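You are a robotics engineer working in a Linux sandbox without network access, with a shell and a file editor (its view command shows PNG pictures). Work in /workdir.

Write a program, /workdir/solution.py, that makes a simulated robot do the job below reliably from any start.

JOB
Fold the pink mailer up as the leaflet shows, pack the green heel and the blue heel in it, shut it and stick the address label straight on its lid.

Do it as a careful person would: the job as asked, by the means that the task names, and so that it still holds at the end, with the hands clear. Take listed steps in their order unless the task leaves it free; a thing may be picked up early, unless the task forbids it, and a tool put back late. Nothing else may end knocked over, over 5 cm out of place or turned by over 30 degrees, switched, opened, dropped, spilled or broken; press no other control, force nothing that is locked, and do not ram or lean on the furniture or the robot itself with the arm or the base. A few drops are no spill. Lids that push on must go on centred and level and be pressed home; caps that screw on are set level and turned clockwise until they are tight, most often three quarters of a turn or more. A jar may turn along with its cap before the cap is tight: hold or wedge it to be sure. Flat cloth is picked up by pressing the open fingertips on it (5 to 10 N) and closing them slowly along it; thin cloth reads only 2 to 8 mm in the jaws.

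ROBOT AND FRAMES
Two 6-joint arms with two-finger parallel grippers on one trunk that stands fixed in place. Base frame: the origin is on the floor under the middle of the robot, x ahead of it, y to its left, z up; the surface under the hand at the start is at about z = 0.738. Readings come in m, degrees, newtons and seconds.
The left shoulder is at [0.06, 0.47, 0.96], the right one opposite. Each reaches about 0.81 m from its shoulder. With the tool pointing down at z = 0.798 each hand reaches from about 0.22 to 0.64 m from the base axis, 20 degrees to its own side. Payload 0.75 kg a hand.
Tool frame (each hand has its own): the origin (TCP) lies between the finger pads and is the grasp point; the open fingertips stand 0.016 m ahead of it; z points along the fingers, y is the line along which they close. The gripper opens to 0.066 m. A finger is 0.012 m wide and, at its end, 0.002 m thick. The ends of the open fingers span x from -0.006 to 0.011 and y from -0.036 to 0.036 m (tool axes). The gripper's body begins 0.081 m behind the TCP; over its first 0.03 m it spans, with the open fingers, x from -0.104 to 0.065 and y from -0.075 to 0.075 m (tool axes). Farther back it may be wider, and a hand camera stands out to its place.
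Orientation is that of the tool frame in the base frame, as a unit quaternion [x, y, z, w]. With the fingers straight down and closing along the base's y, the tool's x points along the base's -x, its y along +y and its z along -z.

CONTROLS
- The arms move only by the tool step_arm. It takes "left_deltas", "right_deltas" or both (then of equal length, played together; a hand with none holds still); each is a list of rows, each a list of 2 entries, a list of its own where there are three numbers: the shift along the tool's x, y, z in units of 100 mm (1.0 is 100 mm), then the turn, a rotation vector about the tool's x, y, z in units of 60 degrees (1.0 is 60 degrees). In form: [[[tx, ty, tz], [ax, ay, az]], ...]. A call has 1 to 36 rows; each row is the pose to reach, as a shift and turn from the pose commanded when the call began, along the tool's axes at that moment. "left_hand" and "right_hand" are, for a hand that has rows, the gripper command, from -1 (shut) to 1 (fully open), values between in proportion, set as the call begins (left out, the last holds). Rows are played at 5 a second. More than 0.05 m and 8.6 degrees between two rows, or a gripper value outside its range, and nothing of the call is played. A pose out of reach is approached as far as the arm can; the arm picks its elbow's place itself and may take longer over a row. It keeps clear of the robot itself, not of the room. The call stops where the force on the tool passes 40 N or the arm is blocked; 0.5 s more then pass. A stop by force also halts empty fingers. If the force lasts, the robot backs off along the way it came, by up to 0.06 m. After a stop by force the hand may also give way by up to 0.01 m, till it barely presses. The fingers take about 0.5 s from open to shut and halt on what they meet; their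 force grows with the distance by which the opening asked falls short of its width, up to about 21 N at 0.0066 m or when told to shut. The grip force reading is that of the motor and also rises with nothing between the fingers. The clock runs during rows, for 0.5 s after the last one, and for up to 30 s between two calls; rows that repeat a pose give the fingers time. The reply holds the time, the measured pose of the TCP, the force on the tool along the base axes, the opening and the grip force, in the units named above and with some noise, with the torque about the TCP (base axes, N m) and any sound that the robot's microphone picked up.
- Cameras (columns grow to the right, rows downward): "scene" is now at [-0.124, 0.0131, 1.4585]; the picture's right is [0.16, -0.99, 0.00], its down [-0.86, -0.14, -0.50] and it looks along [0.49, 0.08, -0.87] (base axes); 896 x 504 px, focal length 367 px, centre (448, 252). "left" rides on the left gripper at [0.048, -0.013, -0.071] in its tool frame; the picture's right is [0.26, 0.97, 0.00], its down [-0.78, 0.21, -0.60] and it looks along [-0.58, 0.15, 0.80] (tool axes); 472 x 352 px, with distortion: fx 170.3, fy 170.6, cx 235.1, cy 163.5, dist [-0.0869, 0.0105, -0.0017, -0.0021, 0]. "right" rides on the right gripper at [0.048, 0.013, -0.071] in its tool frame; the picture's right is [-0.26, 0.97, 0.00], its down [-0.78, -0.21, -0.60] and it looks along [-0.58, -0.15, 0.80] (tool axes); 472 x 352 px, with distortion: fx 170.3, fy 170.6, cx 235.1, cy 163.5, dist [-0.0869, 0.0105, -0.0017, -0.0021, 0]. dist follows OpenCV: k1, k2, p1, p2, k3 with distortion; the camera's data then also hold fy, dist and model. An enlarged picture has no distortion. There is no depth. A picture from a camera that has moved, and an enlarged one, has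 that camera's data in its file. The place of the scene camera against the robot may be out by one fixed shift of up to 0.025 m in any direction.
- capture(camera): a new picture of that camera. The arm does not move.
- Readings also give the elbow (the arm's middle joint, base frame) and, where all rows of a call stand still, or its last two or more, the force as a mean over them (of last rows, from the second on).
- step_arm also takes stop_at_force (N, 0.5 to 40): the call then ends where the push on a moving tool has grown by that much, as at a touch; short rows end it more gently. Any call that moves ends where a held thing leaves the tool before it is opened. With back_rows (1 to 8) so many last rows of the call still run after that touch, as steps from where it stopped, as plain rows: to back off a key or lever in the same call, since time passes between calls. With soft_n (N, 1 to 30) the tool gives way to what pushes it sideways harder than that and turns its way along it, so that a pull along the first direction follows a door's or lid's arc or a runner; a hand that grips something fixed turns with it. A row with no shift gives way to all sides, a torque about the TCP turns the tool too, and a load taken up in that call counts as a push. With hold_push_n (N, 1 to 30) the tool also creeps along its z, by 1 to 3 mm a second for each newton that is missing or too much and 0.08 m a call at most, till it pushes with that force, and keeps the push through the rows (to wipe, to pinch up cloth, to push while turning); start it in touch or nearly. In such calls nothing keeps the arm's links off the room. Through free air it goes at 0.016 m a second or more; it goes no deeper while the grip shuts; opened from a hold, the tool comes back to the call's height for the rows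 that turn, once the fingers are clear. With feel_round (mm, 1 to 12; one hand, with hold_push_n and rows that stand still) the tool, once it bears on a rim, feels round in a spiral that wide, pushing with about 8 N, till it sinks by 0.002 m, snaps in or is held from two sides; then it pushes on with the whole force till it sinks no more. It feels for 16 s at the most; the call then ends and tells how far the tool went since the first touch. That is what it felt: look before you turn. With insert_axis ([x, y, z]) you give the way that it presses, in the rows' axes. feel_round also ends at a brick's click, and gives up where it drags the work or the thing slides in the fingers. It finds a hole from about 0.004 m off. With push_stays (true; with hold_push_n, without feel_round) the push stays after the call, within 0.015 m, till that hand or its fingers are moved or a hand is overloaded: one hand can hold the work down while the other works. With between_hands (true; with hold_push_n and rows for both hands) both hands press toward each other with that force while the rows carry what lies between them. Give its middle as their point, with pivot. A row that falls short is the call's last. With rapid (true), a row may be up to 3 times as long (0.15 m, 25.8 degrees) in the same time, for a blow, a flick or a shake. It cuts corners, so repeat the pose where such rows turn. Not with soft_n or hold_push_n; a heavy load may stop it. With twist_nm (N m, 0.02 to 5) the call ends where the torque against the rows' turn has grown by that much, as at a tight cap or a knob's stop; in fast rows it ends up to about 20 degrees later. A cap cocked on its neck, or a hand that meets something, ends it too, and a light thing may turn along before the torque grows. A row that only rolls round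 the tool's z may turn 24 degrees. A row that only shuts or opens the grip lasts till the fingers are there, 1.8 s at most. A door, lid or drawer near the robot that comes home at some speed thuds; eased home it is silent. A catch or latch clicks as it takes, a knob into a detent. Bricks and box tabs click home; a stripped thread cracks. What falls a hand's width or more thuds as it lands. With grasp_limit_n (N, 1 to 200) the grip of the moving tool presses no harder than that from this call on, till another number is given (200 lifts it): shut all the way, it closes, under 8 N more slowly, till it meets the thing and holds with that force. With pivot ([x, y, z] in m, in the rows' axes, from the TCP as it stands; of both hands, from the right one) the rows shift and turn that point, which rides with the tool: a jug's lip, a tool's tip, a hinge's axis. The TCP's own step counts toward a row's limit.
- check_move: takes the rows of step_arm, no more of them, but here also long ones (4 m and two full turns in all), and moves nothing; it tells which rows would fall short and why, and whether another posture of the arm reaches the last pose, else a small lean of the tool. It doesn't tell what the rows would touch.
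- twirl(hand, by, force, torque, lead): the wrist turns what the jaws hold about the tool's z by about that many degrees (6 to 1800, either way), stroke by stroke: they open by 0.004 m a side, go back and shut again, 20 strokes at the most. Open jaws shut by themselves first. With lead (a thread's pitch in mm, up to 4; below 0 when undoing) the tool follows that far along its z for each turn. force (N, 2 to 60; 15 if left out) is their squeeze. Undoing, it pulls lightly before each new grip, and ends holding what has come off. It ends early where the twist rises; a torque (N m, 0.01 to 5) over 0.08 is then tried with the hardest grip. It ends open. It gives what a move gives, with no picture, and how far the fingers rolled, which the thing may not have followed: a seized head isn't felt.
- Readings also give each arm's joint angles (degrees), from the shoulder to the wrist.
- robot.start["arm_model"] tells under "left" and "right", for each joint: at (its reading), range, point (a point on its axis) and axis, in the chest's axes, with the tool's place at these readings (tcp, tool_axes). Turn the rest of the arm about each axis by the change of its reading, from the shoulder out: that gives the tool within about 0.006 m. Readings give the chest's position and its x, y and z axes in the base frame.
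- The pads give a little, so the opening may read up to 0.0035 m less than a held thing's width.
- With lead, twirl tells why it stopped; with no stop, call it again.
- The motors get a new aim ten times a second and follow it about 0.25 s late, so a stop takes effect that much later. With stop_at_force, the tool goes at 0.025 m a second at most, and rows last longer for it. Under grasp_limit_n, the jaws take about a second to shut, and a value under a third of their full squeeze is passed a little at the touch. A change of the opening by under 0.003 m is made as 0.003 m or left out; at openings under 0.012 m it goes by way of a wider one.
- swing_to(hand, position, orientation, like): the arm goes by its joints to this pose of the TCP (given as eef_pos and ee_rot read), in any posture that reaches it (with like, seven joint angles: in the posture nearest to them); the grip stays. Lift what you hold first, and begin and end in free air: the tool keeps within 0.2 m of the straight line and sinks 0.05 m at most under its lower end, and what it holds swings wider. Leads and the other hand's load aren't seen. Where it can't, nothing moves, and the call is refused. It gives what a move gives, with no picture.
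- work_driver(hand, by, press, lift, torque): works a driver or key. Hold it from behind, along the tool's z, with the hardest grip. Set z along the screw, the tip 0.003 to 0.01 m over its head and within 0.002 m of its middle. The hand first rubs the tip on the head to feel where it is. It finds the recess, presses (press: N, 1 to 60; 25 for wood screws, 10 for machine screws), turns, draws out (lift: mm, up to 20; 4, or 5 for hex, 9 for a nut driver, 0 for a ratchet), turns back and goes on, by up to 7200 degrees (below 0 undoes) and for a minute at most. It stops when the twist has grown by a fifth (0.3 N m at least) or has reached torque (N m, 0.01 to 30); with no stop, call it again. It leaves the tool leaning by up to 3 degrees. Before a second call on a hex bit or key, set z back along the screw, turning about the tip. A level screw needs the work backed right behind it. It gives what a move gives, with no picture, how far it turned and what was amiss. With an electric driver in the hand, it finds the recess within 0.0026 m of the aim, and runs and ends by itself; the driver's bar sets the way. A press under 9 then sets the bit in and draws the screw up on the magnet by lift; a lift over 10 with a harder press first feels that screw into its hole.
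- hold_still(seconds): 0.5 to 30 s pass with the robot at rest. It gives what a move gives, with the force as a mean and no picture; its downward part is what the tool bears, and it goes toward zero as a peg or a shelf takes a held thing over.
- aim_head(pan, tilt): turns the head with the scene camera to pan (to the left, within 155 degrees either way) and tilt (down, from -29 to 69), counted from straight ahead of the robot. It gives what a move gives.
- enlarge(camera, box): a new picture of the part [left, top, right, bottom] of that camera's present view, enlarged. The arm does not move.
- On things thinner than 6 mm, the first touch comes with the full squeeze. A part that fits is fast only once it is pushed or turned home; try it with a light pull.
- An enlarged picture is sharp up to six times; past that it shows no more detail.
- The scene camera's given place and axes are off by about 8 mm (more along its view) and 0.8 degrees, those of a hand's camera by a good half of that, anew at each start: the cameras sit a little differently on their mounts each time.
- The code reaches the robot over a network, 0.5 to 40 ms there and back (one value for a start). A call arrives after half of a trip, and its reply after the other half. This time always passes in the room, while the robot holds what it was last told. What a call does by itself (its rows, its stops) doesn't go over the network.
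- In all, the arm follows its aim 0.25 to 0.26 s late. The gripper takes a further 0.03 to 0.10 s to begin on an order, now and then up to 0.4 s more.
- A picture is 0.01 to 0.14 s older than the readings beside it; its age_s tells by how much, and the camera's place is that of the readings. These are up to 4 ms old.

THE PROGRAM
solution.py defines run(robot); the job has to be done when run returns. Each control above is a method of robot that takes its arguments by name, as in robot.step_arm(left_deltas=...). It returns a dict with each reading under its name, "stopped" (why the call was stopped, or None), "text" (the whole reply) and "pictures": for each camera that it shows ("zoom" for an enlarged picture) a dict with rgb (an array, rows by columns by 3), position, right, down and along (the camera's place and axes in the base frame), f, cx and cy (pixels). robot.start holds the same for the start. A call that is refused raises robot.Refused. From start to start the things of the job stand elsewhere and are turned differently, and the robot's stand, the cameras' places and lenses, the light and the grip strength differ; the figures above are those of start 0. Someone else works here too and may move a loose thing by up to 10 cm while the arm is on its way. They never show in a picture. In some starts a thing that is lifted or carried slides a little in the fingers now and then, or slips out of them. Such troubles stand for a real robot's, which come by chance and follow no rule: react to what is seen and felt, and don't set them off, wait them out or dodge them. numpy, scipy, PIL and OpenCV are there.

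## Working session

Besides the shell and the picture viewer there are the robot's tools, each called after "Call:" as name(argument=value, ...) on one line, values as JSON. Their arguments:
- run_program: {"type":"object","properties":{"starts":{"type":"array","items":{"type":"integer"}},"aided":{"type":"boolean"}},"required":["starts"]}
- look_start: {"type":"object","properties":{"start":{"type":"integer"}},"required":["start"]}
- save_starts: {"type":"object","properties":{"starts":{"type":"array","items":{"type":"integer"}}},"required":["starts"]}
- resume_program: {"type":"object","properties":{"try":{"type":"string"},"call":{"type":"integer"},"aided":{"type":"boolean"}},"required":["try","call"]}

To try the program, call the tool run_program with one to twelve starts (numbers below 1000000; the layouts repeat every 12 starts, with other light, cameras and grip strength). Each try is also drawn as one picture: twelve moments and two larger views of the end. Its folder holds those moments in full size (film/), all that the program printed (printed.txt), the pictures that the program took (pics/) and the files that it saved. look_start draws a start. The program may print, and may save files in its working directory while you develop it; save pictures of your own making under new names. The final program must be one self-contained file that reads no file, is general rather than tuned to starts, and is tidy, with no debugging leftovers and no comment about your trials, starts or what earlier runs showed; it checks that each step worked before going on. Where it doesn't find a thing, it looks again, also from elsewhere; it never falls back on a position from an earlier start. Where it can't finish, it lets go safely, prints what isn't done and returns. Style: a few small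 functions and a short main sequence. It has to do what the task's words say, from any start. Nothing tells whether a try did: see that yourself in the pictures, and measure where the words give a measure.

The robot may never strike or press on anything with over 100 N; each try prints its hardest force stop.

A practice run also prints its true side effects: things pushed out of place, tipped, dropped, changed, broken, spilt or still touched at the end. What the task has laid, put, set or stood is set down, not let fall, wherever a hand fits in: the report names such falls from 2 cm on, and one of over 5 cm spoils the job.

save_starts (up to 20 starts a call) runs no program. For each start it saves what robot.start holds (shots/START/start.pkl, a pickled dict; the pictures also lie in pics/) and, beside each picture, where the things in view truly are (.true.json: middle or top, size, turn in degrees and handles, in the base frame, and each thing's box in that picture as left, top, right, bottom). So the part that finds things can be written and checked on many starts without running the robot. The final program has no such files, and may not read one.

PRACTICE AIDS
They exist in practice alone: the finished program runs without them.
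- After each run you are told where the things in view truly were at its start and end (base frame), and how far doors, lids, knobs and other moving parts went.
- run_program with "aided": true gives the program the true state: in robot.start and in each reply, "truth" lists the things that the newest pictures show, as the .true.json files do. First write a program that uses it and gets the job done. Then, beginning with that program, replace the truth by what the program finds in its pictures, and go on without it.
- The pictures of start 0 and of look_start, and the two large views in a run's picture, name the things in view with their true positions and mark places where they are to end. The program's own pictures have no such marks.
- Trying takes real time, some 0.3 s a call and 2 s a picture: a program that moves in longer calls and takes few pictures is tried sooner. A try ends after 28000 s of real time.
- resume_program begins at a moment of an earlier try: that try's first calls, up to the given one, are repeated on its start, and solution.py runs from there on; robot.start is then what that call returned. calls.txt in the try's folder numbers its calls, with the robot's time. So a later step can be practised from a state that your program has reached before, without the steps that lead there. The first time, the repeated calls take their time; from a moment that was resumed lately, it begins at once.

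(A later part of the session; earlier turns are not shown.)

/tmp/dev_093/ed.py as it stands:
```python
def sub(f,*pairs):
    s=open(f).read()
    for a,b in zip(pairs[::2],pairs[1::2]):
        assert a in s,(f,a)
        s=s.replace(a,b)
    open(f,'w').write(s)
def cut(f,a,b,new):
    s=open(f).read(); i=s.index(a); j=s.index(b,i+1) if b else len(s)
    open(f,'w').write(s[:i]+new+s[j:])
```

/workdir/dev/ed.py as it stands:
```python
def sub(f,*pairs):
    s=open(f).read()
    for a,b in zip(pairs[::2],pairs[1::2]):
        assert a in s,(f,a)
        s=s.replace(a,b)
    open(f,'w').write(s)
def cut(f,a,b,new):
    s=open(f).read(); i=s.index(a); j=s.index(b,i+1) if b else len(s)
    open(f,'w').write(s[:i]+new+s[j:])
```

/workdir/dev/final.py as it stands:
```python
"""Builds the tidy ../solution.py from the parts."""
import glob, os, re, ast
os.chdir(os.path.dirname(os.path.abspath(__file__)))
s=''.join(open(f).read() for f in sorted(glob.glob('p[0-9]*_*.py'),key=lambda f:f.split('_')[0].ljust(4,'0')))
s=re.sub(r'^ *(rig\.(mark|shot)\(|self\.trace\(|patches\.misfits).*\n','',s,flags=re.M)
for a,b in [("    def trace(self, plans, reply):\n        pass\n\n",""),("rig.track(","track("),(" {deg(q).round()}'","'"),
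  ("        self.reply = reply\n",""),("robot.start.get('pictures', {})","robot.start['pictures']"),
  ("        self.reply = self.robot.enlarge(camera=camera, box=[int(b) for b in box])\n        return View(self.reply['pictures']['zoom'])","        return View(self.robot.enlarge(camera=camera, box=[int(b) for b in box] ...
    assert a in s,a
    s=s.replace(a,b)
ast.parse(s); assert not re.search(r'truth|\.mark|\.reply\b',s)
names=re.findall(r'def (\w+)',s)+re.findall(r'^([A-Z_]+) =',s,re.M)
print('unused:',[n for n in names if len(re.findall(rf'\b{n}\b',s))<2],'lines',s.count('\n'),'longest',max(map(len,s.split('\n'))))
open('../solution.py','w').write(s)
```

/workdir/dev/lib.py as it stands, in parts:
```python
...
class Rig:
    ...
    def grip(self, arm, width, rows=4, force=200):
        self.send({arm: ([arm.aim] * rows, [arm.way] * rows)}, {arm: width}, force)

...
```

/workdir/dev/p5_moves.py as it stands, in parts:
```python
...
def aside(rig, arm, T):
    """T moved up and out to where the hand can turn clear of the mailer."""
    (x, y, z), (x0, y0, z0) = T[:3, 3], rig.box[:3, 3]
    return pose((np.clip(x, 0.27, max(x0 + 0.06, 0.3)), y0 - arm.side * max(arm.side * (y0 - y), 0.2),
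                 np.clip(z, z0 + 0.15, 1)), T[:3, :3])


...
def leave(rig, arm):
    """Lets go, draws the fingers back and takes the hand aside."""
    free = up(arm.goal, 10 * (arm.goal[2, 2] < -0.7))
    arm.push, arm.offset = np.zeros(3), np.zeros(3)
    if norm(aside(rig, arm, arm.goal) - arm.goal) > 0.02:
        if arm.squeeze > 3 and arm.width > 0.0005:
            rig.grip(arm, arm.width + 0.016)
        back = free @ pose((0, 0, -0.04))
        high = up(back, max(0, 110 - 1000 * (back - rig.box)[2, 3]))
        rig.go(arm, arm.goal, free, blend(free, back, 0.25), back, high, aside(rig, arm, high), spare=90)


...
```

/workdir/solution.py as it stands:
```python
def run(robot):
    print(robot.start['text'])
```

Call:
resume_program(try="112_start81", call=429)

```text
start 81: the program ran to its end; ended at 776 s after 0 calls; force stops 1, the hardest at 40 N; side effects: sp box is still touched; picture: runs/125_start81/film.png
truly, at the start (base frame, m): pink mailer middle [0.273, 0.095, 0.748], turned -54.0 degrees; green heel middle [0.329, 0.494, 0.756], turned 84.0 degrees; pink mailer inside top [0.276, 0.098, 0.749], turned -54.0 degrees; blue heel middle [0.386, 0.374, 0.756], turned 122.0 degrees; address label middle [0.488, -0.182, 0.822], turned -100.0 degrees; pink mailer right outer wall middle [0.343, -0.001, 0.748], turned to -0.0 degrees (shut 90.0, open 0.0); pink mailer right wall top middle [0.363, -0.028, 0.748], turned to 0.0 degrees (shut 90.0, open 0.0); pink mailer right inner wall middle [0.382, -0.055, 0.748], turned to 0.0 degrees (shut 90.0, open 0.0); pink mailer right back ear middle [0.404, 0.056, 0.748], turned to 0.0 degrees (shut 90.0, open 0.0); pink mailer right front ear middle [0.27, -0.041, 0.748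], turned to -0.0 degrees (shut 90.0, open 0.0); pink mailer back wall middle [0.342, 0.145, 0.748], turned to -0.0 degrees (shut 90.0, open 0.0); pink mailer front wall middle [0.205, 0.046, 0.748], turned to 0.0 degrees (shut 90.0, open 0.0); pink mailer right lid wing middle [0.467, 0.114, 0.748], turned to 0.0 degrees (shut 90.0, open 0.0); pink mailer left lid wing middle [0.35, 0.274, 0.748], turned to 0.0 degrees (shut 90.0, open 0.0); pink mailer lid middle [0.409, 0.194, 0.748], turned to -0.0 degrees (shut 90.0, open 0.0); label feeder middle [0.535, -0.191, 0.784], turned -100.0 degrees
truly, at the end (base frame, m): pink mailer middle [0.396, 0.085, 0.748], turned -90.0 degrees; green heel middle [0.329, 0.494, 0.756], turned 84.0 degrees; pink mailer inside top [0.4, 0.085, 0.749], turned -90.0 degrees; blue heel middle [0.454, 0.501, 0.756], turned -179.0 degrees; address label middle [0.488, -0.182, 0.822], turned -100.0 degrees; pink mailer right outer wall middle [0.396, -0.004, 0.779], turned to 89.5 degrees (shut 90.0, open 0.0); pink mailer right inner wall middle [0.396, 0.003, 0.779], turned to 90.7 degrees (shut 90.0, open 0.0); pink mailer right wall top middle [0.396, -0.001, 0.809], turned to 88.6 degrees (shut 90.0, open 0.0); pink mailer right back ear middle [0.426, -0.001, 0.777], turned to 89.5 degrees (shut 90.0, open 0.0); pink mailer front wall middle [0.342, 0.085, 0.778], turned to 89.2 degrees (shut 90.0, open 0.0); pink mailer back wall middle [0.451, 0.084, 0.778], turned to 89.2 degrees (shut 90.0, open 0.0); pink mailer right lid wing middle [0.45, -0.015, 0.862], turned to 1.3 degrees (shut 90.0, open 0.0); pink mailer left lid wing middle [0.452, 0.184, 0.862], turned to -0.0 degrees (shut 90.0, open 0.0); pink mailer lid middle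 [0.451, 0.084, 0.861], turned to 0.6 degrees (shut 90.0, open 0.0); pink mailer left wall top middle [0.397, 0.17, 0.809], turned to 92.8 degrees (shut 90.0, open 0.0); pink mailer left inner wall middle [0.397, 0.166, 0.779], turned to 86.5 degrees (shut 90.0, open 0.0)
truly, parts that move: pink mailer right outer wall turns from 90 (shut) to 0 (open) degrees: -0 at the start, -0 to 90 on the way, 89.5 at the end; pink mailer right wall top turns from 90 (shut) to 0 (open) degrees: 0 at the start, 0 to 89.8 on the way, 88.6 at the end; pink mailer right inner wall turns from 90 (shut) to 0 (open) degrees: 0 at the start, 0 to 90.7 on the way, 90.7 at the end; pink mailer right back ear turns from 90 (shut) to 0 (open) degrees: 0 at the start, 0 to 89.5 on the way, 89.5 at the end; pink mailer right front ear turns from 90 (shut) to 0 (open) degrees: -0 at the start, -0 to -0 on the way, -0 at the end; pink mailer back wall turns from 90 (shut) to 0 (open) degrees: -0 at the start, -0 to 89.2 on the way, 89.2 at the end; pink mailer front wall turns from 90 (shut) to 0 (open) degrees: 0 at the start, 0 to 89.2 on the way, 89.2 at the end; pink mailer right lid wing turns from 90 (shut) to 0 (open) degrees: 0 at the start, 0 to 1.3 on the way, 1.3 at the end
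clock: 775.5
left_eef_pos: [0.3614, 0.2855, 0.9112]
left_ee_rot: [0.935, 0.354, -0.007, -0.008]
left_ft_force: [-2.8, 1.7, -1.0]
left_moment: [-0.08, -0.12, -0.03]
left_width: 0.0
left_grip_force: 13.7
left_joint angles: [31.5, 6.4, 0.0, 111.5, 0.0, 63.3, -107.0]
left_elbow: [0.1389, 0.4209, 1.2512]
right_eef_pos: [0.3718, -0.0013, 0.7643]
right_ee_rot: [1.0, 0.005, 0.003, 0.008]
right_ft_force: [-2.8, -6.7, 3.0]
right_moment: [0.21, -0.12, -0.01]
right_width: 0.0246
right_grip_force: 0.5
right_joint angles: [56.7, 57.4, 0.0, 53.6, -0.9, 69.5, -123.6]
right_elbow: [0.2169, -0.232, 1.0709]
right joints allow a turn about the tool's z of: [290.0, -50.0]
chest position: [-0.0, 0.0002, 0.9601]
chest axes: [[1.0, 0.0, 0.0], [0.0, 1.0, 0.0], [0.0, 0.0, 1.0]]
head pan, tilt: [10.0, 55.0]
stops so far: 1, the hardest at 40 N
stopped in row 2 (right hand): the force on the tool passed its limit at 40 N (the readings are from after the stop); the commanded pose is now the measured one
```

```bash
cd /workdir/dev; python3 - <<'EOF'
from ed import *
sub('p5_moves.py','''    """Lets go, draws the fingers back and takes the hand aside."""''','''    """Eases off, lets go, draws the fingers back and takes the hand aside."""''',
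"            rig.grip(arm, arm.width + 0.016)\n","            rig.run({arm: [arm.aim]})\n            rig.grip(arm, arm.width + 0.016)\n")
EOF
python3 final.py; cp ../solution.py final_126.py.txt; python3 -m pyflakes ../solution.py 2>&1 | head
```

```text
unused: ['__call__'] lines 1682 longest 120
python3.13: No module named pyflakes
```

Call:
run_program(starts=[84,85,86,87,88,89,90,91,92,93,94,95])

```text
start 84: the program ran to its end; ended at 1127 s after 634 calls; force stops 0; side effects: none; picture: runs/126_start84/film.png
truly, at the start (base frame, m): pink mailer middle [0.304, 0.075, 0.739], turned -66.0 degrees; green heel middle [0.401, 0.393, 0.747], turned 170.0 degrees; pink mailer inside top [0.308, 0.076, 0.741], turned -66.0 degrees; blue heel middle [0.52, 0.429, 0.747], turned -83.0 degrees; address label middle [0.539, -0.195, 0.813], turned -77.0 degrees; pink mailer right front ear middle [0.272, -0.058, 0.739], turned to -0.0 degrees (shut 90.0, open 0.0); pink mailer right outer wall middle [0.352, -0.034, 0.739], turned to -0.0 degrees (shut 90.0, open 0.0); pink mailer front wall middle [0.227, 0.041, 0.739], turned to 0.0 degrees (shut 90.0, open 0.0); pink mailer right wall top middle [0.366, -0.065, 0.739], turned to 0.0 degrees (shut 90.0, open 0.0); pink mailer right inner wall middle [0.38, -0.096, 0.739], turned to 0.0 degrees (shut 90.0, open 0.0); pink mailer left lid wing middle [0.418, 0.233, 0.739], turned to 0.0 degrees (shut 90.0, open 0.0); pink mailer right back ear middle [0.424, 0.009, 0.739], turned to 0.0 degrees (shut 90.0, open 0.0); pink mailer back wall middle [0.382, 0.109, 0.739], turned to -0.0 degrees (shut 90.0, open 0.0); pink mailer left back ear middle [0.336, 0.208, 0.739], turned to 0.0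 degrees (shut 90.0, open 0.0); pink mailer left front ear middle [0.184, 0.141, 0.739], turned to -0.0 degrees (shut 90.0, open 0.0); pink mailer left outer wall middle [0.256, 0.184, 0.739], turned to -0.0 degrees (shut 90.0, open 0.0)
truly, at the end (base frame, m): pink mailer middle [0.4, 0.079, 0.739], turned -89.0 degrees; green heel middle [0.391, 0.05, 0.75], turned 2.0 degrees; pink mailer inside top [0.404, 0.079, 0.741], turned -89.0 degrees; blue heel middle [0.393, 0.111, 0.75], turned -179.0 degrees; address label middle [0.402, 0.065, 0.8], turned -89.0 degrees; pink mailer left wall top middle [0.399, 0.164, 0.8], turned to 91.8 degrees (shut 90.0, open 0.0); pink mailer right wall top middle [0.401, -0.006, 0.8], turned to 89.7 degrees (shut 90.0, open 0.0); pink mailer right front ear middle [0.37, -0.006, 0.769], turned to 89.5 degrees (shut 90.0, open 0.0); pink mailer left outer wall middle [0.399, 0.168, 0.77], turned to 89.6 degrees (shut 90.0, open 0.0); pink mailer left lid wing middle [0.4, 0.157, 0.776], turned to 89.0 degrees (shut 90.0, open 0.0); pink mailer left inner wall middle [0.399, 0.161, 0.77], turned to 87.5 degrees (shut 90.0, open 0.0); pink mailer right outer wall middle [0.401, -0.009, 0.77], turned to 89.6 degrees (shut 90.0, open 0.0); pink mailer left front ear middle [0.368, 0.164, 0.769], turned to 89.5 degrees (shut 90.0, open 0.0); pink mailer left back ear middle [0.428, 0.165, 0.768], turned to 89.5 degrees (shut 90.0, open 0.0); pink mailer right lid wing middle [0.402, 0.002, 0.775], turned to 88.5 degrees (shut 90.0, open 0.0); pink mailer right inner wall middle [0.401, -0.002, 0.77], turned to 90.1 degrees (shut 90.0, open 0.0)
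truly, parts that move: pink mailer right front ear turns from 90 (shut) to 0 (open) degrees: -0 at the start, -49 to 172 on the way, 89.5 at the end; pink mailer right outer wall turns from 90 (shut) to 0 (open) degrees: -0 at the start, -0.6 to 90.5 on the way, 89.6 at the end; pink mailer front wall turns from 90 (shut) to 0 (open) degrees: 0 at the start, 0 to 154.6 on the way, 89.4 at the end; pink mailer right wall top turns from 90 (shut) to 0 (open) degrees: 0 at the start, -0.4 to 98.4 on the way, 89.7 at the end; pink mailer right inner wall turns from 90 (shut) to 0 (open) degrees: 0 at the start, 0 to 110.9 on the way, 90.1 at the end; pink mailer left lid wing turns from 90 (shut) to 0 (open) degrees: 0 at the start, -0.2 to 94.2 on the way, 89 at the end; pink mailer right back ear turns from 90 (shut) to 0 (open) degrees: 0 at the start, -46.5 to 158.1 on the way, 89.5 at the end; pink mailer back wall turns from 90 (shut) to 0 (open) degrees: -0 at the start, -0 to 154 on the way, 91 at the end

start 85: the program ran to its end; ended at 1160 s after 639 calls; force stops 0; side effects: none; picture: runs/126_start85/film.png
truly, at the start (base frame, m): pink mailer middle [0.28, 0.078, 0.738], turned -79.0 degrees; green heel middle [0.448, 0.291, 0.746], turned 17.0 degrees; pink mailer inside top [0.284, 0.079, 0.739], turned -79.0 degrees; blue heel middle [0.368, 0.299, 0.746], turned -74.0 degrees; address label middle [0.425, -0.22, 0.812], turned -77.0 degrees; pink mailer right outer wall middle [0.302, -0.039, 0.738], turned to -0.0 degrees (shut 90.0, open 0.0); pink mailer right wall top middle [0.309, -0.072, 0.738], turned to 0.0 degrees (shut 90.0, open 0.0); pink mailer right front ear middle [0.219, -0.044, 0.738], turned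 to -0.0 degrees (shut 90.0, open 0.0); pink mailer right back ear middle [0.382, -0.013, 0.738], turned to 0.0 degrees (shut 90.0, open 0.0); pink mailer right inner wall middle [0.315, -0.105, 0.738], turned to 0.0 degrees (shut 90.0, open 0.0); pink mailer front wall middle [0.197, 0.063, 0.738], turned to 0.0 degrees (shut 90.0, open 0.0); pink mailer back wall middle [0.363, 0.094, 0.738], turned to -0.0 degrees (shut 90.0, open 0.0); pink mailer right lid wing middle [0.464, 0.012, 0.738], turned to 0.0 degrees (shut 90.0, open 0.0); pink mailer lid middle [0.445, 0.109, 0.738], turned to -0.0 degrees (shut 90.0, open 0.0); pink mailer left outer wall middle [0.258, 0.195, 0.738], turned to -0.0 degrees (shut 90.0, open 0.0); pink mailer left front ear middle [0.178, 0.169, 0.738], turned to -0.0 degrees (shut 90.0, open 0.0)
truly, at the end (base frame, m): pink mailer middle [0.395, 0.082, 0.738], turned -91.0 degrees; green heel middle [0.384, 0.056, 0.749], turned -2.0 degrees; pink mailer inside top [0.399, 0.082, 0.739], turned -91.0 degrees; blue heel middle [0.387, 0.116, 0.749], turned 179.0 degrees; address label middle [0.397, 0.068, 0.799], turned -91.0 degrees; pink mailer left wall top middle [0.396, 0.168, 0.799], turned to 87.4 degrees (shut 90.0, open 0.0); pink mailer right wall top middle [0.393, -0.003, 0.799], turned to 87.7 degrees (shut 90.0, open 0.0); pink mailer right front ear middle [0.362, -0.002, 0.767], turned to 89.5 degrees (shut 90.0, open 0.0); pink mailer left outer wall middle [0.397, 0.171, 0.769], turned to 89.5 degrees (shut 90.0, open 0.0); pink mailer right outer wall middle [0.393, -0.006, 0.769], turned to 89.6 degrees (shut 90.0, open 0.0); pink mailer left lid wing middle [0.397, 0.16, 0.774], turned to 89.0 degrees (shut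 90.0, open 0.0); pink mailer left inner wall middle [0.396, 0.164, 0.769], turned to 91.9 degrees (shut 90.0, open 0.0); pink mailer left front ear middle [0.366, 0.168, 0.767], turned to 89.5 degrees (shut 90.0, open 0.0); pink mailer left back ear middle [0.426, 0.167, 0.767], turned to 89.5 degrees (shut 90.0, open 0.0); pink mailer right inner wall middle [0.393, 0.001, 0.769], turned to 91.8 degrees (shut 90.0, open 0.0); pink mailer right lid wing middle [0.394, 0.005, 0.774], turned to 88.8 degrees (shut 90.0, open 0.0)
truly, parts that move: pink mailer right outer wall turns from 90 (shut) to 0 (open) degrees: -0 at the start, -2.8 to 90.5 on the way, 89.6 at the end; pink mailer right wall top turns from 90 (shut) to 0 (open) degrees: 0 at the start, -0.4 to 98.3 on the way, 87.7 at the end; pink mailer right front ear turns from 90 (shut) to 0 (open) degrees: -0 at the start, -36 to 172 on the way, 89.5 at the end; pink mailer right back ear turns from 90 (shut) to 0 (open) degrees: 0 at the start, -41.7 to 159.3 on the way, 89.5 at the end; pink mailer right inner wall turns from 90 (shut) to 0 (open) degrees: 0 at the start, 0 to 111.3 on the way, 91.8 at the end; pink mailer front wall turns from 90 (shut) to 0 (open) degrees: 0 at the start, 0 to 151 on the way, 89.4 at the end; pink mailer back wall turns from 90 (shut) to 0 (open) degrees: -0 at the start, -0 to 152.6 on the way, 91 at the end; pink mailer right lid wing turns from 90 (shut) to 0 (open) degrees: 0 at the start, 0 to 95.5 on the way, 88.8 at the end

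start 86: the program ran to its end; ended at 1128 s after 625 calls; force stops 0; side effects: none; picture: runs/126_start86/film.png
truly, at the start (base frame, m): pink mailer middle [0.23, 0.229, 0.745], turned -90.0 degrees; green heel middle [0.47, 0.399, 0.753], turned 98.0 degrees; pink mailer inside top [0.234, 0.229, 0.746], turned -90.0 degrees; blue heel middle [0.392, 0.496, 0.753], turned 47.0 degrees; address label middle [0.418, -0.128, 0.819], turned -87.0 degrees; pink mailer right inner wall middle [0.229, 0.042, 0.745], turned to 0.0 degrees (shut 90.0, open 0.0); pink mailer right wall top middle [0.229, 0.076, 0.745], turned to 0.0 degrees (shut 90.0, open 0.0); pink mailer right back ear middle [0.313, 0.119, 0.745], turned to 0.0 degrees (shut 90.0, open 0.0); pink mailer right outer wall middle [0.23, 0.11, 0.745], turned to -0.0 degrees (shut 90.0, open 0.0); pink mailer right lid wing middle [0.398, 0.128, 0.745], turned to 0.0 degrees (shut 90.0, open 0.0); pink mailer right front ear middle [0.147, 0.12, 0.745], turned to -0.0 degrees (shut 90.0, open 0.0); pink mailer back wall middle [0.315, 0.228, 0.745], turned to -0.0 degrees (shut 90.0, open 0.0); pink mailer lid middle [0.398, 0.228, 0.745], turned to -0.0 degrees (shut 90.0, open 0.0); label feeder middle [0.466, -0.126, 0.781], turned -87.0 degrees; pink mailer left back ear middle [0.314, 0.337, 0.745], turned to 0.0 degrees (shut 90.0, open 0.0); pink mailer left wall top middle [0.231, 0.381, 0.745], turned to 0.0 degrees (shut 90.0, open 0.0)
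truly, at the end (base frame, m): pink mailer middle [0.399, 0.086, 0.745], turned -90.0 degrees; green heel middle [0.391, 0.058, 0.756], turned 1.0 degrees; pink mailer inside top [0.403, 0.086, 0.746], turned -90.0 degrees; blue heel middle [0.396, 0.118, 0.756], turned -1.0 degrees; address label middle [0.399, 0.07, 0.806], turned -91.0 degrees; pink mailer left wall top middle [0.4, 0.171, 0.806], turned to 88.4 degrees (shut 90.0, open 0.0); pink mailer right wall top middle [0.398, 0.0, 0.806], turned to 87.7 degrees (shut 90.0, open 0.0); pink mailer right front ear middle [0.368, 0.001, 0.774], turned to 89.5 degrees (shut 90.0, open 0.0); pink mailer left outer wall middle [0.4, 0.174, 0.776], turned to 89.5 degrees (shut 90.0, open 0.0); pink mailer right outer wall middle [0.398, -0.003, 0.776], turned to 89.6 degrees (shut 90.0, open 0.0); pink mailer left lid wing middle [0.401, 0.163, 0.781], turned to 89.0 degrees (shut 90.0, open 0.0); pink mailer left front ear middle [0.369, 0.171, 0.774], turned to 89.5 degrees (shut 90.0, open 0.0); pink mailer left inner wall middle [0.399, 0.167, 0.776], turned to 90.9 degrees (shut 90.0, open 0.0); label feeder middle [0.466, -0.126, 0.781], turned -87.0 degrees; pink mailer right inner wall middle [0.398, 0.004, 0.776], turned to 91.9 degrees (shut 90.0, open 0.0); pink mailer right lid wing middle [0.399, 0.008, 0.781], turned to 88.7 degrees (shut 90.0, open 0.0)
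truly, parts that move: pink mailer right inner wall turns from 90 (shut) to 0 (open) degrees: 0 at the start, -0.2 to 110.3 on the way, 91.9 at the end; pink mailer right wall top turns from 90 (shut) to 0 (open) degrees: 0 at the start, -0.1 to 99 on the way, 87.7 at the end; pink mailer right back ear turns from 90 (shut) to 0 (open) degrees: 0 at the start, -47.5 to 162.2 on the way, 89.5 at the end; pink mailer right outer wall turns from 90 (shut) to 0 (open) degrees: -0 at the start, -29.7 to 90.5 on the way, 89.6 at the end; pink mailer right lid wing turns from 90 (shut) to 0 (open) degrees: 0 at the start, -1 to 93.9 on the way, 88.7 at the end; pink mailer right front ear turns from 90 (shut) to 0 (open) degrees: -0 at the start, -39 to 172 on the way, 89.5 at the end; pink mailer back wall turns from 90 (shut) to 0 (open) degrees: -0 at the start, -0 to 154.2 on the way, 91 at the end; pink mailer lid turns from 90 (shut) to 0 (open) degrees: -0 at the start, -6.7 to 91.5 on the way, 91.5 at the end

start 87: the program ran to its end; ended at 1222 s after 680 calls; force stops 0; side effects: none; picture: runs/126_start87/film.png
truly, at the start (base frame, m): pink mailer middle [0.337, 0.037, 0.745], turned -104.0 degrees; green heel middle [0.36, 0.385, 0.753], turned -7.0 degrees; pink mailer inside top [0.341, 0.036, 0.747], turned -104.0 degrees; blue heel middle [0.531, 0.244, 0.753], turned 15.0 degrees; address label middle [0.428, -0.192, 0.819], turned -121.0 degrees; pink mailer right outer wall middle [0.308, -0.078, 0.745], turned to -0.0 degrees (shut 90.0, open 0.0); pink mailer right wall top middle [0.3, -0.111, 0.745], turned to 0.0 degrees (shut 90.0, open 0.0); pink mailer right front ear middle [0.23, -0.048, 0.745], turned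 to -0.0 degrees (shut 90.0, open 0.0); pink mailer right inner wall middle [0.292, -0.143, 0.745], turned to 0.0 degrees (shut 90.0, open 0.0); pink mailer left inner wall middle [0.383, 0.217, 0.745], turned to 0.0 degrees (shut 90.0, open 0.0); pink mailer right back ear middle [0.391, -0.089, 0.745], turned to 0.0 degrees (shut 90.0, open 0.0); pink mailer front wall middle [0.256, 0.058, 0.745], turned to 0.0 degrees (shut 90.0, open 0.0); pink mailer left wall top middle [0.375, 0.185, 0.745], turned to 0.0 degrees (shut 90.0, open 0.0); pink mailer back wall middle [0.419, 0.016, 0.745], turned to -0.0 degrees (shut 90.0, open 0.0); pink mailer left outer wall middle [0.367, 0.152, 0.745], turned to -0.0 degrees (shut 90.0, open 0.0); pink mailer left front ear middle [0.284, 0.163, 0.745], turned to -0.0 degrees (shut 90.0, open 0.0)
truly, at the end (base frame, m): pink mailer middle [0.414, 0.079, 0.745], turned -88.0 degrees; green heel middle [0.405, 0.052, 0.756], turned -177.0 degrees; pink mailer inside top [0.418, 0.079, 0.747], turned -88.0 degrees; blue heel middle [0.406, 0.109, 0.756], turned 1.0 degrees; address label middle [0.418, 0.067, 0.806], turned -88.0 degrees; pink mailer left wall top middle [0.412, 0.164, 0.806], turned to 88.5 degrees (shut 90.0, open 0.0); pink mailer right wall top middle [0.417, -0.006, 0.806], turned to 87.3 degrees (shut 90.0, open 0.0); pink mailer right front ear middle [0.386, -0.007, 0.775], turned to 89.5 degrees (shut 90.0, open 0.0); pink mailer left outer wall middle [0.411, 0.168, 0.776], turned to 89.5 degrees (shut 90.0, open 0.0); pink mailer right outer wall middle [0.417, -0.009, 0.776], turned to 89.5 degrees (shut 90.0, open 0.0); pink mailer left lid wing middle [0.413, 0.157, 0.782], turned to 89.0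 degrees (shut 90.0, open 0.0); pink mailer left inner wall middle [0.412, 0.161, 0.777], turned to 90.8 degrees (shut 90.0, open 0.0); pink mailer left front ear middle [0.381, 0.163, 0.775], turned to 89.5 degrees (shut 90.0, open 0.0); pink mailer left back ear middle [0.441, 0.165, 0.774], turned to 89.5 degrees (shut 90.0, open 0.0); pink mailer right lid wing middle [0.418, 0.002, 0.782], turned to 89.0 degrees (shut 90.0, open 0.0); pink mailer right inner wall middle [0.417, -0.002, 0.777], turned to 92.0 degrees (shut 90.0, open 0.0)
truly, parts that move: pink mailer right outer wall turns from 90 (shut) to 0 (open) degrees: -0 at the start, -5.1 to 90.4 on the way, 89.5 at the end; pink mailer right wall top turns from 90 (shut) to 0 (open) degrees: 0 at the start, -0.4 to 99.1 on the way, 87.3 at the end; pink mailer right front ear turns from 90 (shut) to 0 (open) degrees: -0 at the start, -39.7 to 172 on the way, 89.5 at the end; pink mailer right inner wall turns from 90 (shut) to 0 (open) degrees: 0 at the start, 0 to 111.5 on the way, 92 at the end; pink mailer left inner wall turns from 90 (shut) to 0 (open) degrees: 0 at the start, 0 to 101.7 on the way, 90.8 at the end; pink mailer right back ear turns from 90 (shut) to 0 (open) degrees: 0 at the start, -46 to 157.5 on the way, 89.5 at the end; pink mailer front wall turns from 90 (shut) to 0 (open) degrees: 0 at the start, 0 to 152.2 on the way, 89.4 at the end; pink mailer left wall top turns from 90 (shut) to 0 (open) degrees: 0 at the start, -0.4 to 99.5 on the way, 88.5 at the end

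start 88: the program ran to its end; ended at 1114 s after 625 calls; force stops 0; side effects: none; picture: runs/126_start88/film.png
truly, at the start (base frame, m): pink mailer middle [0.317, 0.14, 0.74], turned -85.0 degrees; green heel middle [0.278, 0.424, 0.748], turned -126.0 degrees; pink mailer inside top [0.321, 0.14, 0.741], turned -85.0 degrees; blue heel middle [0.441, 0.366, 0.748], turned -170.0 degrees; address label middle [0.427, -0.138, 0.814], turned -90.0 degrees; pink mailer right front ear middle [0.244, 0.025, 0.74], turned to -0.0 degrees (shut 90.0, open 0.0); pink mailer right outer wall middle [0.328, 0.021, 0.74], turned to -0.0 degrees (shut 90.0, open 0.0); pink mailer right wall top middle [0.331, -0.012, 0.74], turned to 0.0 degrees (shut 90.0, open 0.0); pink mailer right inner wall middle [0.333, -0.045, 0.74], turned to 0.0 degrees (shut 90.0, open 0.0); pink mailer right back ear middle [0.41, 0.039, 0.74], turned to 0.0 degrees (shut 90.0, open 0.0); pink mailer front wall middle [0.234, 0.133, 0.74], turned to 0.0 degrees (shut 90.0, open 0.0); pink mailer back wall middle [0.402, 0.147, 0.74], turned to -0.0 degrees (shut 90.0, open 0.0); pink mailer right lid wing middle [0.493, 0.055, 0.74], turned to 0.0 degrees (shut 90.0, open 0.0); label feeder middle [0.475, -0.138, 0.776], turned -90.0 degrees; pink mailer left front ear middle [0.225, 0.241, 0.74], turned to -0.0 degrees (shut 90.0, open 0.0); pink mailer lid middle [0.484, 0.154, 0.74], turned to -0.0 degrees (shut 90.0, open 0.0)
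truly, at the end (base frame, m): pink mailer middle [0.416, 0.073, 0.74], turned -92.0 degrees; green heel middle [0.404, 0.046, 0.751], turned 179.0 degrees; pink mailer inside top [0.42, 0.072, 0.741], turned -92.0 degrees; blue heel middle [0.403, 0.105, 0.751], turned -2.0 degrees; address label middle [0.417, 0.057, 0.8], turned -93.0 degrees; pink mailer left wall top middle [0.419, 0.158, 0.801], turned to 88.6 degrees (shut 90.0, open 0.0); pink mailer right wall top middle [0.414, -0.013, 0.801], turned to 86.9 degrees (shut 90.0, open 0.0); pink mailer right front ear middle [0.384, -0.012, 0.769], turned to 89.5 degrees (shut 90.0, open 0.0); pink mailer left outer wall middle [0.419, 0.161, 0.771], turned to 89.5 degrees (shut 90.0, open 0.0); pink mailer left lid wing middle [0.42, 0.15, 0.776], turned to 89.0 degrees (shut 90.0, open 0.0); pink mailer left front ear middle [0.388, 0.159, 0.769], turned to 89.5 degrees (shut 90.0, open 0.0); pink mailer left inner wall middle [0.419, 0.154, 0.771], turned to 90.8 degrees (shut 90.0, open 0.0); pink mailer right outer wall middle [0.414, -0.016, 0.771], turned to 89.6 degrees (shut 90.0, open 0.0); label feeder middle [0.475, -0.138, 0.776], turned -89.0 degrees; pink mailer left back ear middle [0.449, 0.157, 0.769], turned to 89.5 degrees (shut 90.0, open 0.0); pink mailer right lid wing middle [0.415, -0.005, 0.776], turned to 88.8 degrees (shut 90.0, open 0.0)
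truly, parts that move: pink mailer right front ear turns from 90 (shut) to 0 (open) degrees: -0 at the start, -29.7 to 172 on the way, 89.5 at the end; pink mailer right outer wall turns from 90 (shut) to 0 (open) degrees: -0 at the start, -3.4 to 90.4 on the way, 89.6 at the end; pink mailer right wall top turns from 90 (shut) to 0 (open) degrees: 0 at the start, -0.5 to 98.1 on the way, 86.9 at the end; pink mailer right inner wall turns from 90 (shut) to 0 (open) degrees: 0 at the start, 0 to 110.9 on the way, 92.6 at the end; pink mailer right back ear turns from 90 (shut) to 0 (open) degrees: 0 at the start, -42.7 to 158.7 on the way, 89.5 at the end; pink mailer front wall turns from 90 (shut) to 0 (open) degrees: 0 at the start, 0 to 149.6 on the way, 89.4 at the end; pink mailer back wall turns from 90 (shut) to 0 (open) degrees: -0 at the start, -0 to 153 on the way, 91 at the end; pink mailer right lid wing turns from 90 (shut) to 0 (open) degrees: 0 at the start, -0.2 to 94.6 on the way, 88.8 at the end

start 89: the program ran to its end; ended at 1152 s after 655 calls; force stops 0; side effects: none; picture: runs/126_start89/film.png
truly, at the start (base frame, m): pink mailer middle [0.318, 0.194, 0.74], turned -78.0 degrees; green heel middle [0.323, 0.47, 0.748], turned -149.0 degrees; pink mailer inside top [0.322, 0.195, 0.741], turned -78.0 degrees; blue heel middle [0.469, 0.424, 0.748], turned -29.0 degrees; address label middle [0.445, -0.222, 0.814], turned -82.0 degrees; pink mailer right front ear middle [0.259, 0.07, 0.74], turned to -0.0 degrees (shut 90.0, open 0.0); pink mailer right wall top middle [0.349, 0.044, 0.74], turned to 0.0 degrees (shut 90.0, open 0.0); pink mailer right outer wall middle [0.343, 0.077, 0.74], turned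 to -0.0 degrees (shut 90.0, open 0.0); pink mailer right inner wall middle [0.356, 0.012, 0.74], turned to 0.0 degrees (shut 90.0, open 0.0); pink mailer front wall middle [0.236, 0.177, 0.74], turned to 0.0 degrees (shut 90.0, open 0.0); pink mailer right back ear middle [0.422, 0.104, 0.74], turned to 0.0 degrees (shut 90.0, open 0.0); pink mailer left inner wall middle [0.28, 0.376, 0.74], turned to 0.0 degrees (shut 90.0, open 0.0); pink mailer left wall top middle [0.287, 0.343, 0.74], turned to 0.0 degrees (shut 90.0, open 0.0); pink mailer back wall middle [0.401, 0.211, 0.74], turned to -0.0 degrees (shut 90.0, open 0.0); pink mailer left back ear middle [0.377, 0.317, 0.74], turned to 0.0 degrees (shut 90.0, open 0.0); pink mailer left outer wall middle [0.294, 0.31, 0.74], turned to -0.0 degrees (shut 90.0, open 0.0)
truly, at the end (base frame, m): pink mailer middle [0.417, 0.08, 0.74], turned -91.0 degrees; green heel middle [0.414, 0.053, 0.751], turned -178.0 degrees; pink mailer inside top [0.421, 0.08, 0.741], turned -91.0 degrees; blue heel middle [0.41, 0.112, 0.751], turned 179.0 degrees; address label middle [0.415, 0.065, 0.801], turned -91.0 degrees; pink mailer left wall top middle [0.418, 0.165, 0.801], turned to 88.1 degrees (shut 90.0, open 0.0); pink mailer right wall top middle [0.415, -0.005, 0.801], turned to 89.2 degrees (shut 90.0, open 0.0); pink mailer right front ear middle [0.384, -0.004, 0.769], turned to 89.5 degrees (shut 90.0, open 0.0); pink mailer left outer wall middle [0.418, 0.169, 0.771], turned to 89.5 degrees (shut 90.0, open 0.0); pink mailer left lid wing middle [0.419, 0.157, 0.776], turned to 89.0 degrees (shut 90.0, open 0.0); pink mailer left front ear middle [0.388, 0.166, 0.769], turned to 89.5 degrees (shut 90.0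, open 0.0); pink mailer left inner wall middle [0.418, 0.161, 0.771], turned to 91.2 degrees (shut 90.0, open 0.0); pink mailer right outer wall middle [0.415, -0.008, 0.771], turned to 89.6 degrees (shut 90.0, open 0.0); pink mailer left back ear middle [0.448, 0.165, 0.768], turned to 89.5 degrees (shut 90.0, open 0.0); pink mailer right lid wing middle [0.416, 0.002, 0.776], turned to 87.8 degrees (shut 90.0, open 0.0); pink mailer right inner wall middle [0.415, -0.002, 0.771], turned to 91.2 degrees (shut 90.0, open 0.0)
truly, parts that move: pink mailer right front ear turns from 90 (shut) to 0 (open) degrees: -0 at the start, -31 to 172 on the way, 89.5 at the end; pink mailer right wall top turns from 90 (shut) to 0 (open) degrees: 0 at the start, -0.3 to 99 on the way, 89.2 at the end; pink mailer right outer wall turns from 90 (shut) to 0 (open) degrees: -0 at the start, -14.5 to 90.5 on the way, 89.6 at the end; pink mailer right inner wall turns from 90 (shut) to 0 (open) degrees: 0 at the start, 0 to 111.2 on the way, 91.2 at the end; pink mailer front wall turns from 90 (shut) to 0 (open) degrees: 0 at the start, 0 to 149.9 on the way, 89.4 at the end; pink mailer right back ear turns from 90 (shut) to 0 (open) degrees: 0 at the start, -45.3 to 159.8 on the way, 89.5 at the end; pink mailer left inner wall turns from 90 (shut) to 0 (open) degrees: 0 at the start, 0 to 108.6 on the way, 91.2 at the end; pink mailer left wall top turns from 90 (shut) to 0 (open) degrees: 0 at the start, -0.5 to 99.4 on the way, 88.1 at the end

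start 90: the program ran to its end; ended at 1305 s after 740 calls; force stops 0; side effects: none; picture: runs/126_start90/film.png
truly, at the start (base frame, m): pink mailer middle [0.338, 0.098, 0.74], turned -59.0 degrees; green heel middle [0.276, 0.383, 0.748], turned 11.0 degrees; pink mailer inside top [0.342, 0.1, 0.741], turned -59.0 degrees; blue heel middle [0.436, 0.388, 0.748], turned 112.0 degrees; address label middle [0.458, -0.162, 0.814], turned -107.0 degrees; pink mailer front wall middle [0.266, 0.055, 0.74], turned to 0.0 degrees (shut 90.0, open 0.0); pink mailer right front ear middle [0.323, -0.038, 0.74], turned to -0.0 degrees (shut 90.0, open 0.0); pink mailer right outer wall middle [0.4, -0.004, 0.74], turned to -0.0 degrees (shut 90.0, open 0.0); pink mailer right wall top middle [0.417, -0.033, 0.74], turned to 0.0 degrees (shut 90.0, open 0.0); pink mailer left front ear middle [0.211, 0.148, 0.74], turned to -0.0 degrees (shut 90.0, open 0.0); pink mailer right inner wall middle [0.434, -0.061, 0.74], turned to 0.0 degrees (shut 90.0, open 0.0); pink mailer back wall middle [0.411, 0.142, 0.74], turned to -0.0 degrees (shut 90.0, open 0.0); pink mailer right back ear middle [0.465, 0.048, 0.74], turned to 0.0 degrees (shut 90.0, open 0.0); pink mailer left outer wall middle [0.277, 0.2, 0.74], turned to -0.0 degrees (shut 90.0, open 0.0); pink mailer left wall top middle [0.259, 0.229, 0.74], turned to 0.0 degrees (shut 90.0, open 0.0); pink mailer left back ear middle [0.353, 0.234, 0.74], turned to 0.0 degrees (shut 90.0, open 0.0)
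truly, at the end (base frame, m): pink mailer middle [0.414, 0.083, 0.74], turned -91.0 degrees; green heel middle [0.406, 0.055, 0.751], turned 0.0 degrees; pink mailer inside top [0.418, 0.083, 0.741], turned -91.0 degrees; blue heel middle [0.406, 0.113, 0.751], turned -1.0 degrees; address label middle [0.416, 0.069, 0.8], turned -92.0 degrees; pink mailer left wall top middle [0.415, 0.168, 0.801], turned to 88.7 degrees (shut 90.0, open 0.0); pink mailer right wall top middle [0.413, -0.003, 0.801], turned to 92.0 degrees (shut 90.0, open 0.0); pink mailer right front ear middle [0.382, -0.002, 0.769], turned to 89.5 degrees (shut 90.0, open 0.0); pink mailer left outer wall middle [0.415, 0.171, 0.771], turned to 89.5 degrees (shut 90.0, open 0.0); pink mailer left lid wing middle [0.416, 0.16, 0.776], turned to 89.0 degrees (shut 90.0, open 0.0); pink mailer left inner wall middle [0.415, 0.164, 0.771], turned to 90.6 degrees (shut 90.0, open 0.0); pink mailer left front ear middle [0.385, 0.168, 0.769], turned to 89.5 degrees (shut 90.0, open 0.0); pink mailer right outer wall middle [0.412, -0.006, 0.771], turned to 89.6 degrees (shut 90.0, open 0.0); pink mailer left back ear middle [0.445, 0.167, 0.769], turned to 89.5 degrees (shut 90.0, open 0.0); pink mailer right lid wing middle [0.414, 0.005, 0.776], turned to 89.0 degrees (shut 90.0, open 0.0); pink mailer right inner wall middle [0.413, 0.001, 0.771], turned to 87.3 degrees (shut 90.0, open 0.0)
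truly, parts that move: pink mailer front wall turns from 90 (shut) to 0 (open) degrees: 0 at the start, 0 to 152.8 on the way, 89.4 at the end; pink mailer right front ear turns from 90 (shut) to 0 (open) degrees: -0 at the start, -41.5 to 172 on the way, 89.5 at the end; pink mailer right outer wall turns from 90 (shut) to 0 (open) degrees: -0 at the start, -33.3 to 90.4 on the way, 89.6 at the end; pink mailer right wall top turns from 90 (shut) to 0 (open) degrees: 0 at the start, -0.1 to 97.3 on the way, 92 at the end; pink mailer left front ear turns from 90 (shut) to 0 (open) degrees: -0 at the start, -41.5 to 172 on the way, 89.5 at the end; pink mailer right inner wall turns from 90 (shut) to 0 (open) degrees: 0 at the start, -0.3 to 110.9 on the way, 87.3 at the end; pink mailer back wall turns from 90 (shut) to 0 (open) degrees: -0 at the start, -0 to 150.3 on the way, 91 at the end; pink mailer right back ear turns from 90 (shut) to 0 (open) degrees: 0 at the start, -34 to 160.7 on the way, 89.5 at the end
Trouble: the label does not peel

start 91: the program ran to its end; ended at 1128 s after 641 calls; force stops 0; side effects: none; picture: runs/126_start91/film.png
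truly, at the start (base frame, m): pink mailer middle [0.235, 0.121, 0.735], turned -78.0 degrees; green heel middle [0.437, 0.334, 0.743], turned 168.0 degrees; pink mailer inside top [0.239, 0.121, 0.737], turned -78.0 degrees; blue heel middle [0.333, 0.338, 0.743], turned -107.0 degrees; address label middle [0.353, -0.206, 0.809], turned -87.0 degrees; pink mailer right outer wall middle [0.261, 0.004, 0.735], turned to -0.0 degrees (shut 90.0, open 0.0); pink mailer right back ear middle [0.34, 0.032, 0.735], turned to 0.0 degrees (shut 90.0, open 0.0); pink mailer right wall top middle [0.268, -0.029, 0.735], turned to 0.0 degrees (shut 90.0, open 0.0); pink mailer right inner wall middle [0.275, -0.061, 0.735], turned to 0.0 degrees (shut 90.0, open 0.0); pink mailer right front ear middle [0.177, -0.003, 0.735], turned to -0.0 degrees (shut 90.0, open 0.0); pink mailer back wall middle [0.318, 0.139, 0.735], turned to -0.0 degrees (shut 90.0, open 0.0); pink mailer right lid wing middle [0.42, 0.059, 0.735], turned to 0.0 degrees (shut 90.0, open 0.0); pink mailer front wall middle [0.153, 0.103, 0.735], turned to -0.0 degrees (shut 90.0, open 0.0); pink mailer lid middle [0.399, 0.156, 0.735], turned to -0.0 degrees (shut 90.0, open 0.0); label feeder middle [0.401, -0.203, 0.771], turned -87.0 degrees; pink mailer left back ear middle [0.293, 0.244, 0.735], turned to 0.0 degrees (shut 90.0, open 0.0)
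truly, at the end (base frame, m): pink mailer middle [0.408, 0.085, 0.735], turned -89.0 degrees; green heel middle [0.398, 0.059, 0.746], turned 1.0 degrees; pink mailer inside top [0.412, 0.085, 0.737], turned -89.0 degrees; blue heel middle [0.4, 0.116, 0.746], turned -178.0 degrees; address label middle [0.41, 0.069, 0.796], turned -89.0 degrees; label feeder middle [0.397, -0.205, 0.771], turned -86.0 degrees; pink mailer left wall top middle [0.407, 0.171, 0.796], turned to 91.7 degrees (shut 90.0, open 0.0); pink mailer right wall top middle [0.41, 0.0, 0.797], turned to 86.9 degrees (shut 90.0, open 0.0); pink mailer right front ear middle [0.379, 0.0, 0.765], turned to 89.5 degrees (shut 90.0, open 0.0); pink mailer left outer wall middle [0.407, 0.174, 0.766], turned to 89.6 degrees (shut 90.0, open 0.0); pink mailer right outer wall middle [0.41, -0.003, 0.766], turned to 89.6 degrees (shut 90.0, open 0.0); pink mailer left lid wing middle [0.408, 0.163, 0.772], turned to 89.0 degrees (shut 90.0, open 0.0); pink mailer left inner wall middle [0.407, 0.167, 0.766], turned to 87.6 degrees (shut 90.0, open 0.0); pink mailer left front ear middle [0.376, 0.17, 0.765], turned to 89.5 degrees (shut 90.0, open 0.0); pink mailer right inner wall middle [0.41, 0.004, 0.767], turned to 92.5 degrees (shut 90.0, open 0.0); pink mailer right lid wing middle [0.411, 0.008, 0.772], turned to 89.0 degrees (shut 90.0, open 0.0)
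truly, parts that move: pink mailer right outer wall turns from 90 (shut) to 0 (open) degrees: -0 at the start, -0.5 to 90.5 on the way, 89.6 at the end; pink mailer right back ear turns from 90 (shut) to 0 (open) degrees: 0 at the start, -45.6 to 157 on the way, 89.5 at the end; pink mailer right wall top turns from 90 (shut) to 0 (open) degrees: 0 at the start, -0.4 to 98.3 on the way, 86.9 at the end; pink mailer right inner wall turns from 90 (shut) to 0 (open) degrees: 0 at the start, 0 to 110.8 on the way, 92.5 at the end; pink mailer right front ear turns from 90 (shut) to 0 (open) degrees: -0 at the start, -31.9 to 172 on the way, 89.5 at the end; pink mailer back wall turns from 90 (shut) to 0 (open) degrees: -0 at the start, -0 to 153.8 on the way, 91 at the end; pink mailer right lid wing turns from 90 (shut) to 0 (open) degrees: 0 at the start, 0 to 96.2 on the way, 89 at the end; pink mailer front wall turns from 90 (shut) to 0 (open) degrees: -0 at the start, -0 to 150.4 on the way, 89.4 at the end

start 92: the program ran to its end; ended at 951 s after 543 calls; force stops 0; side effects: none; picture: runs/126_start92/film.png
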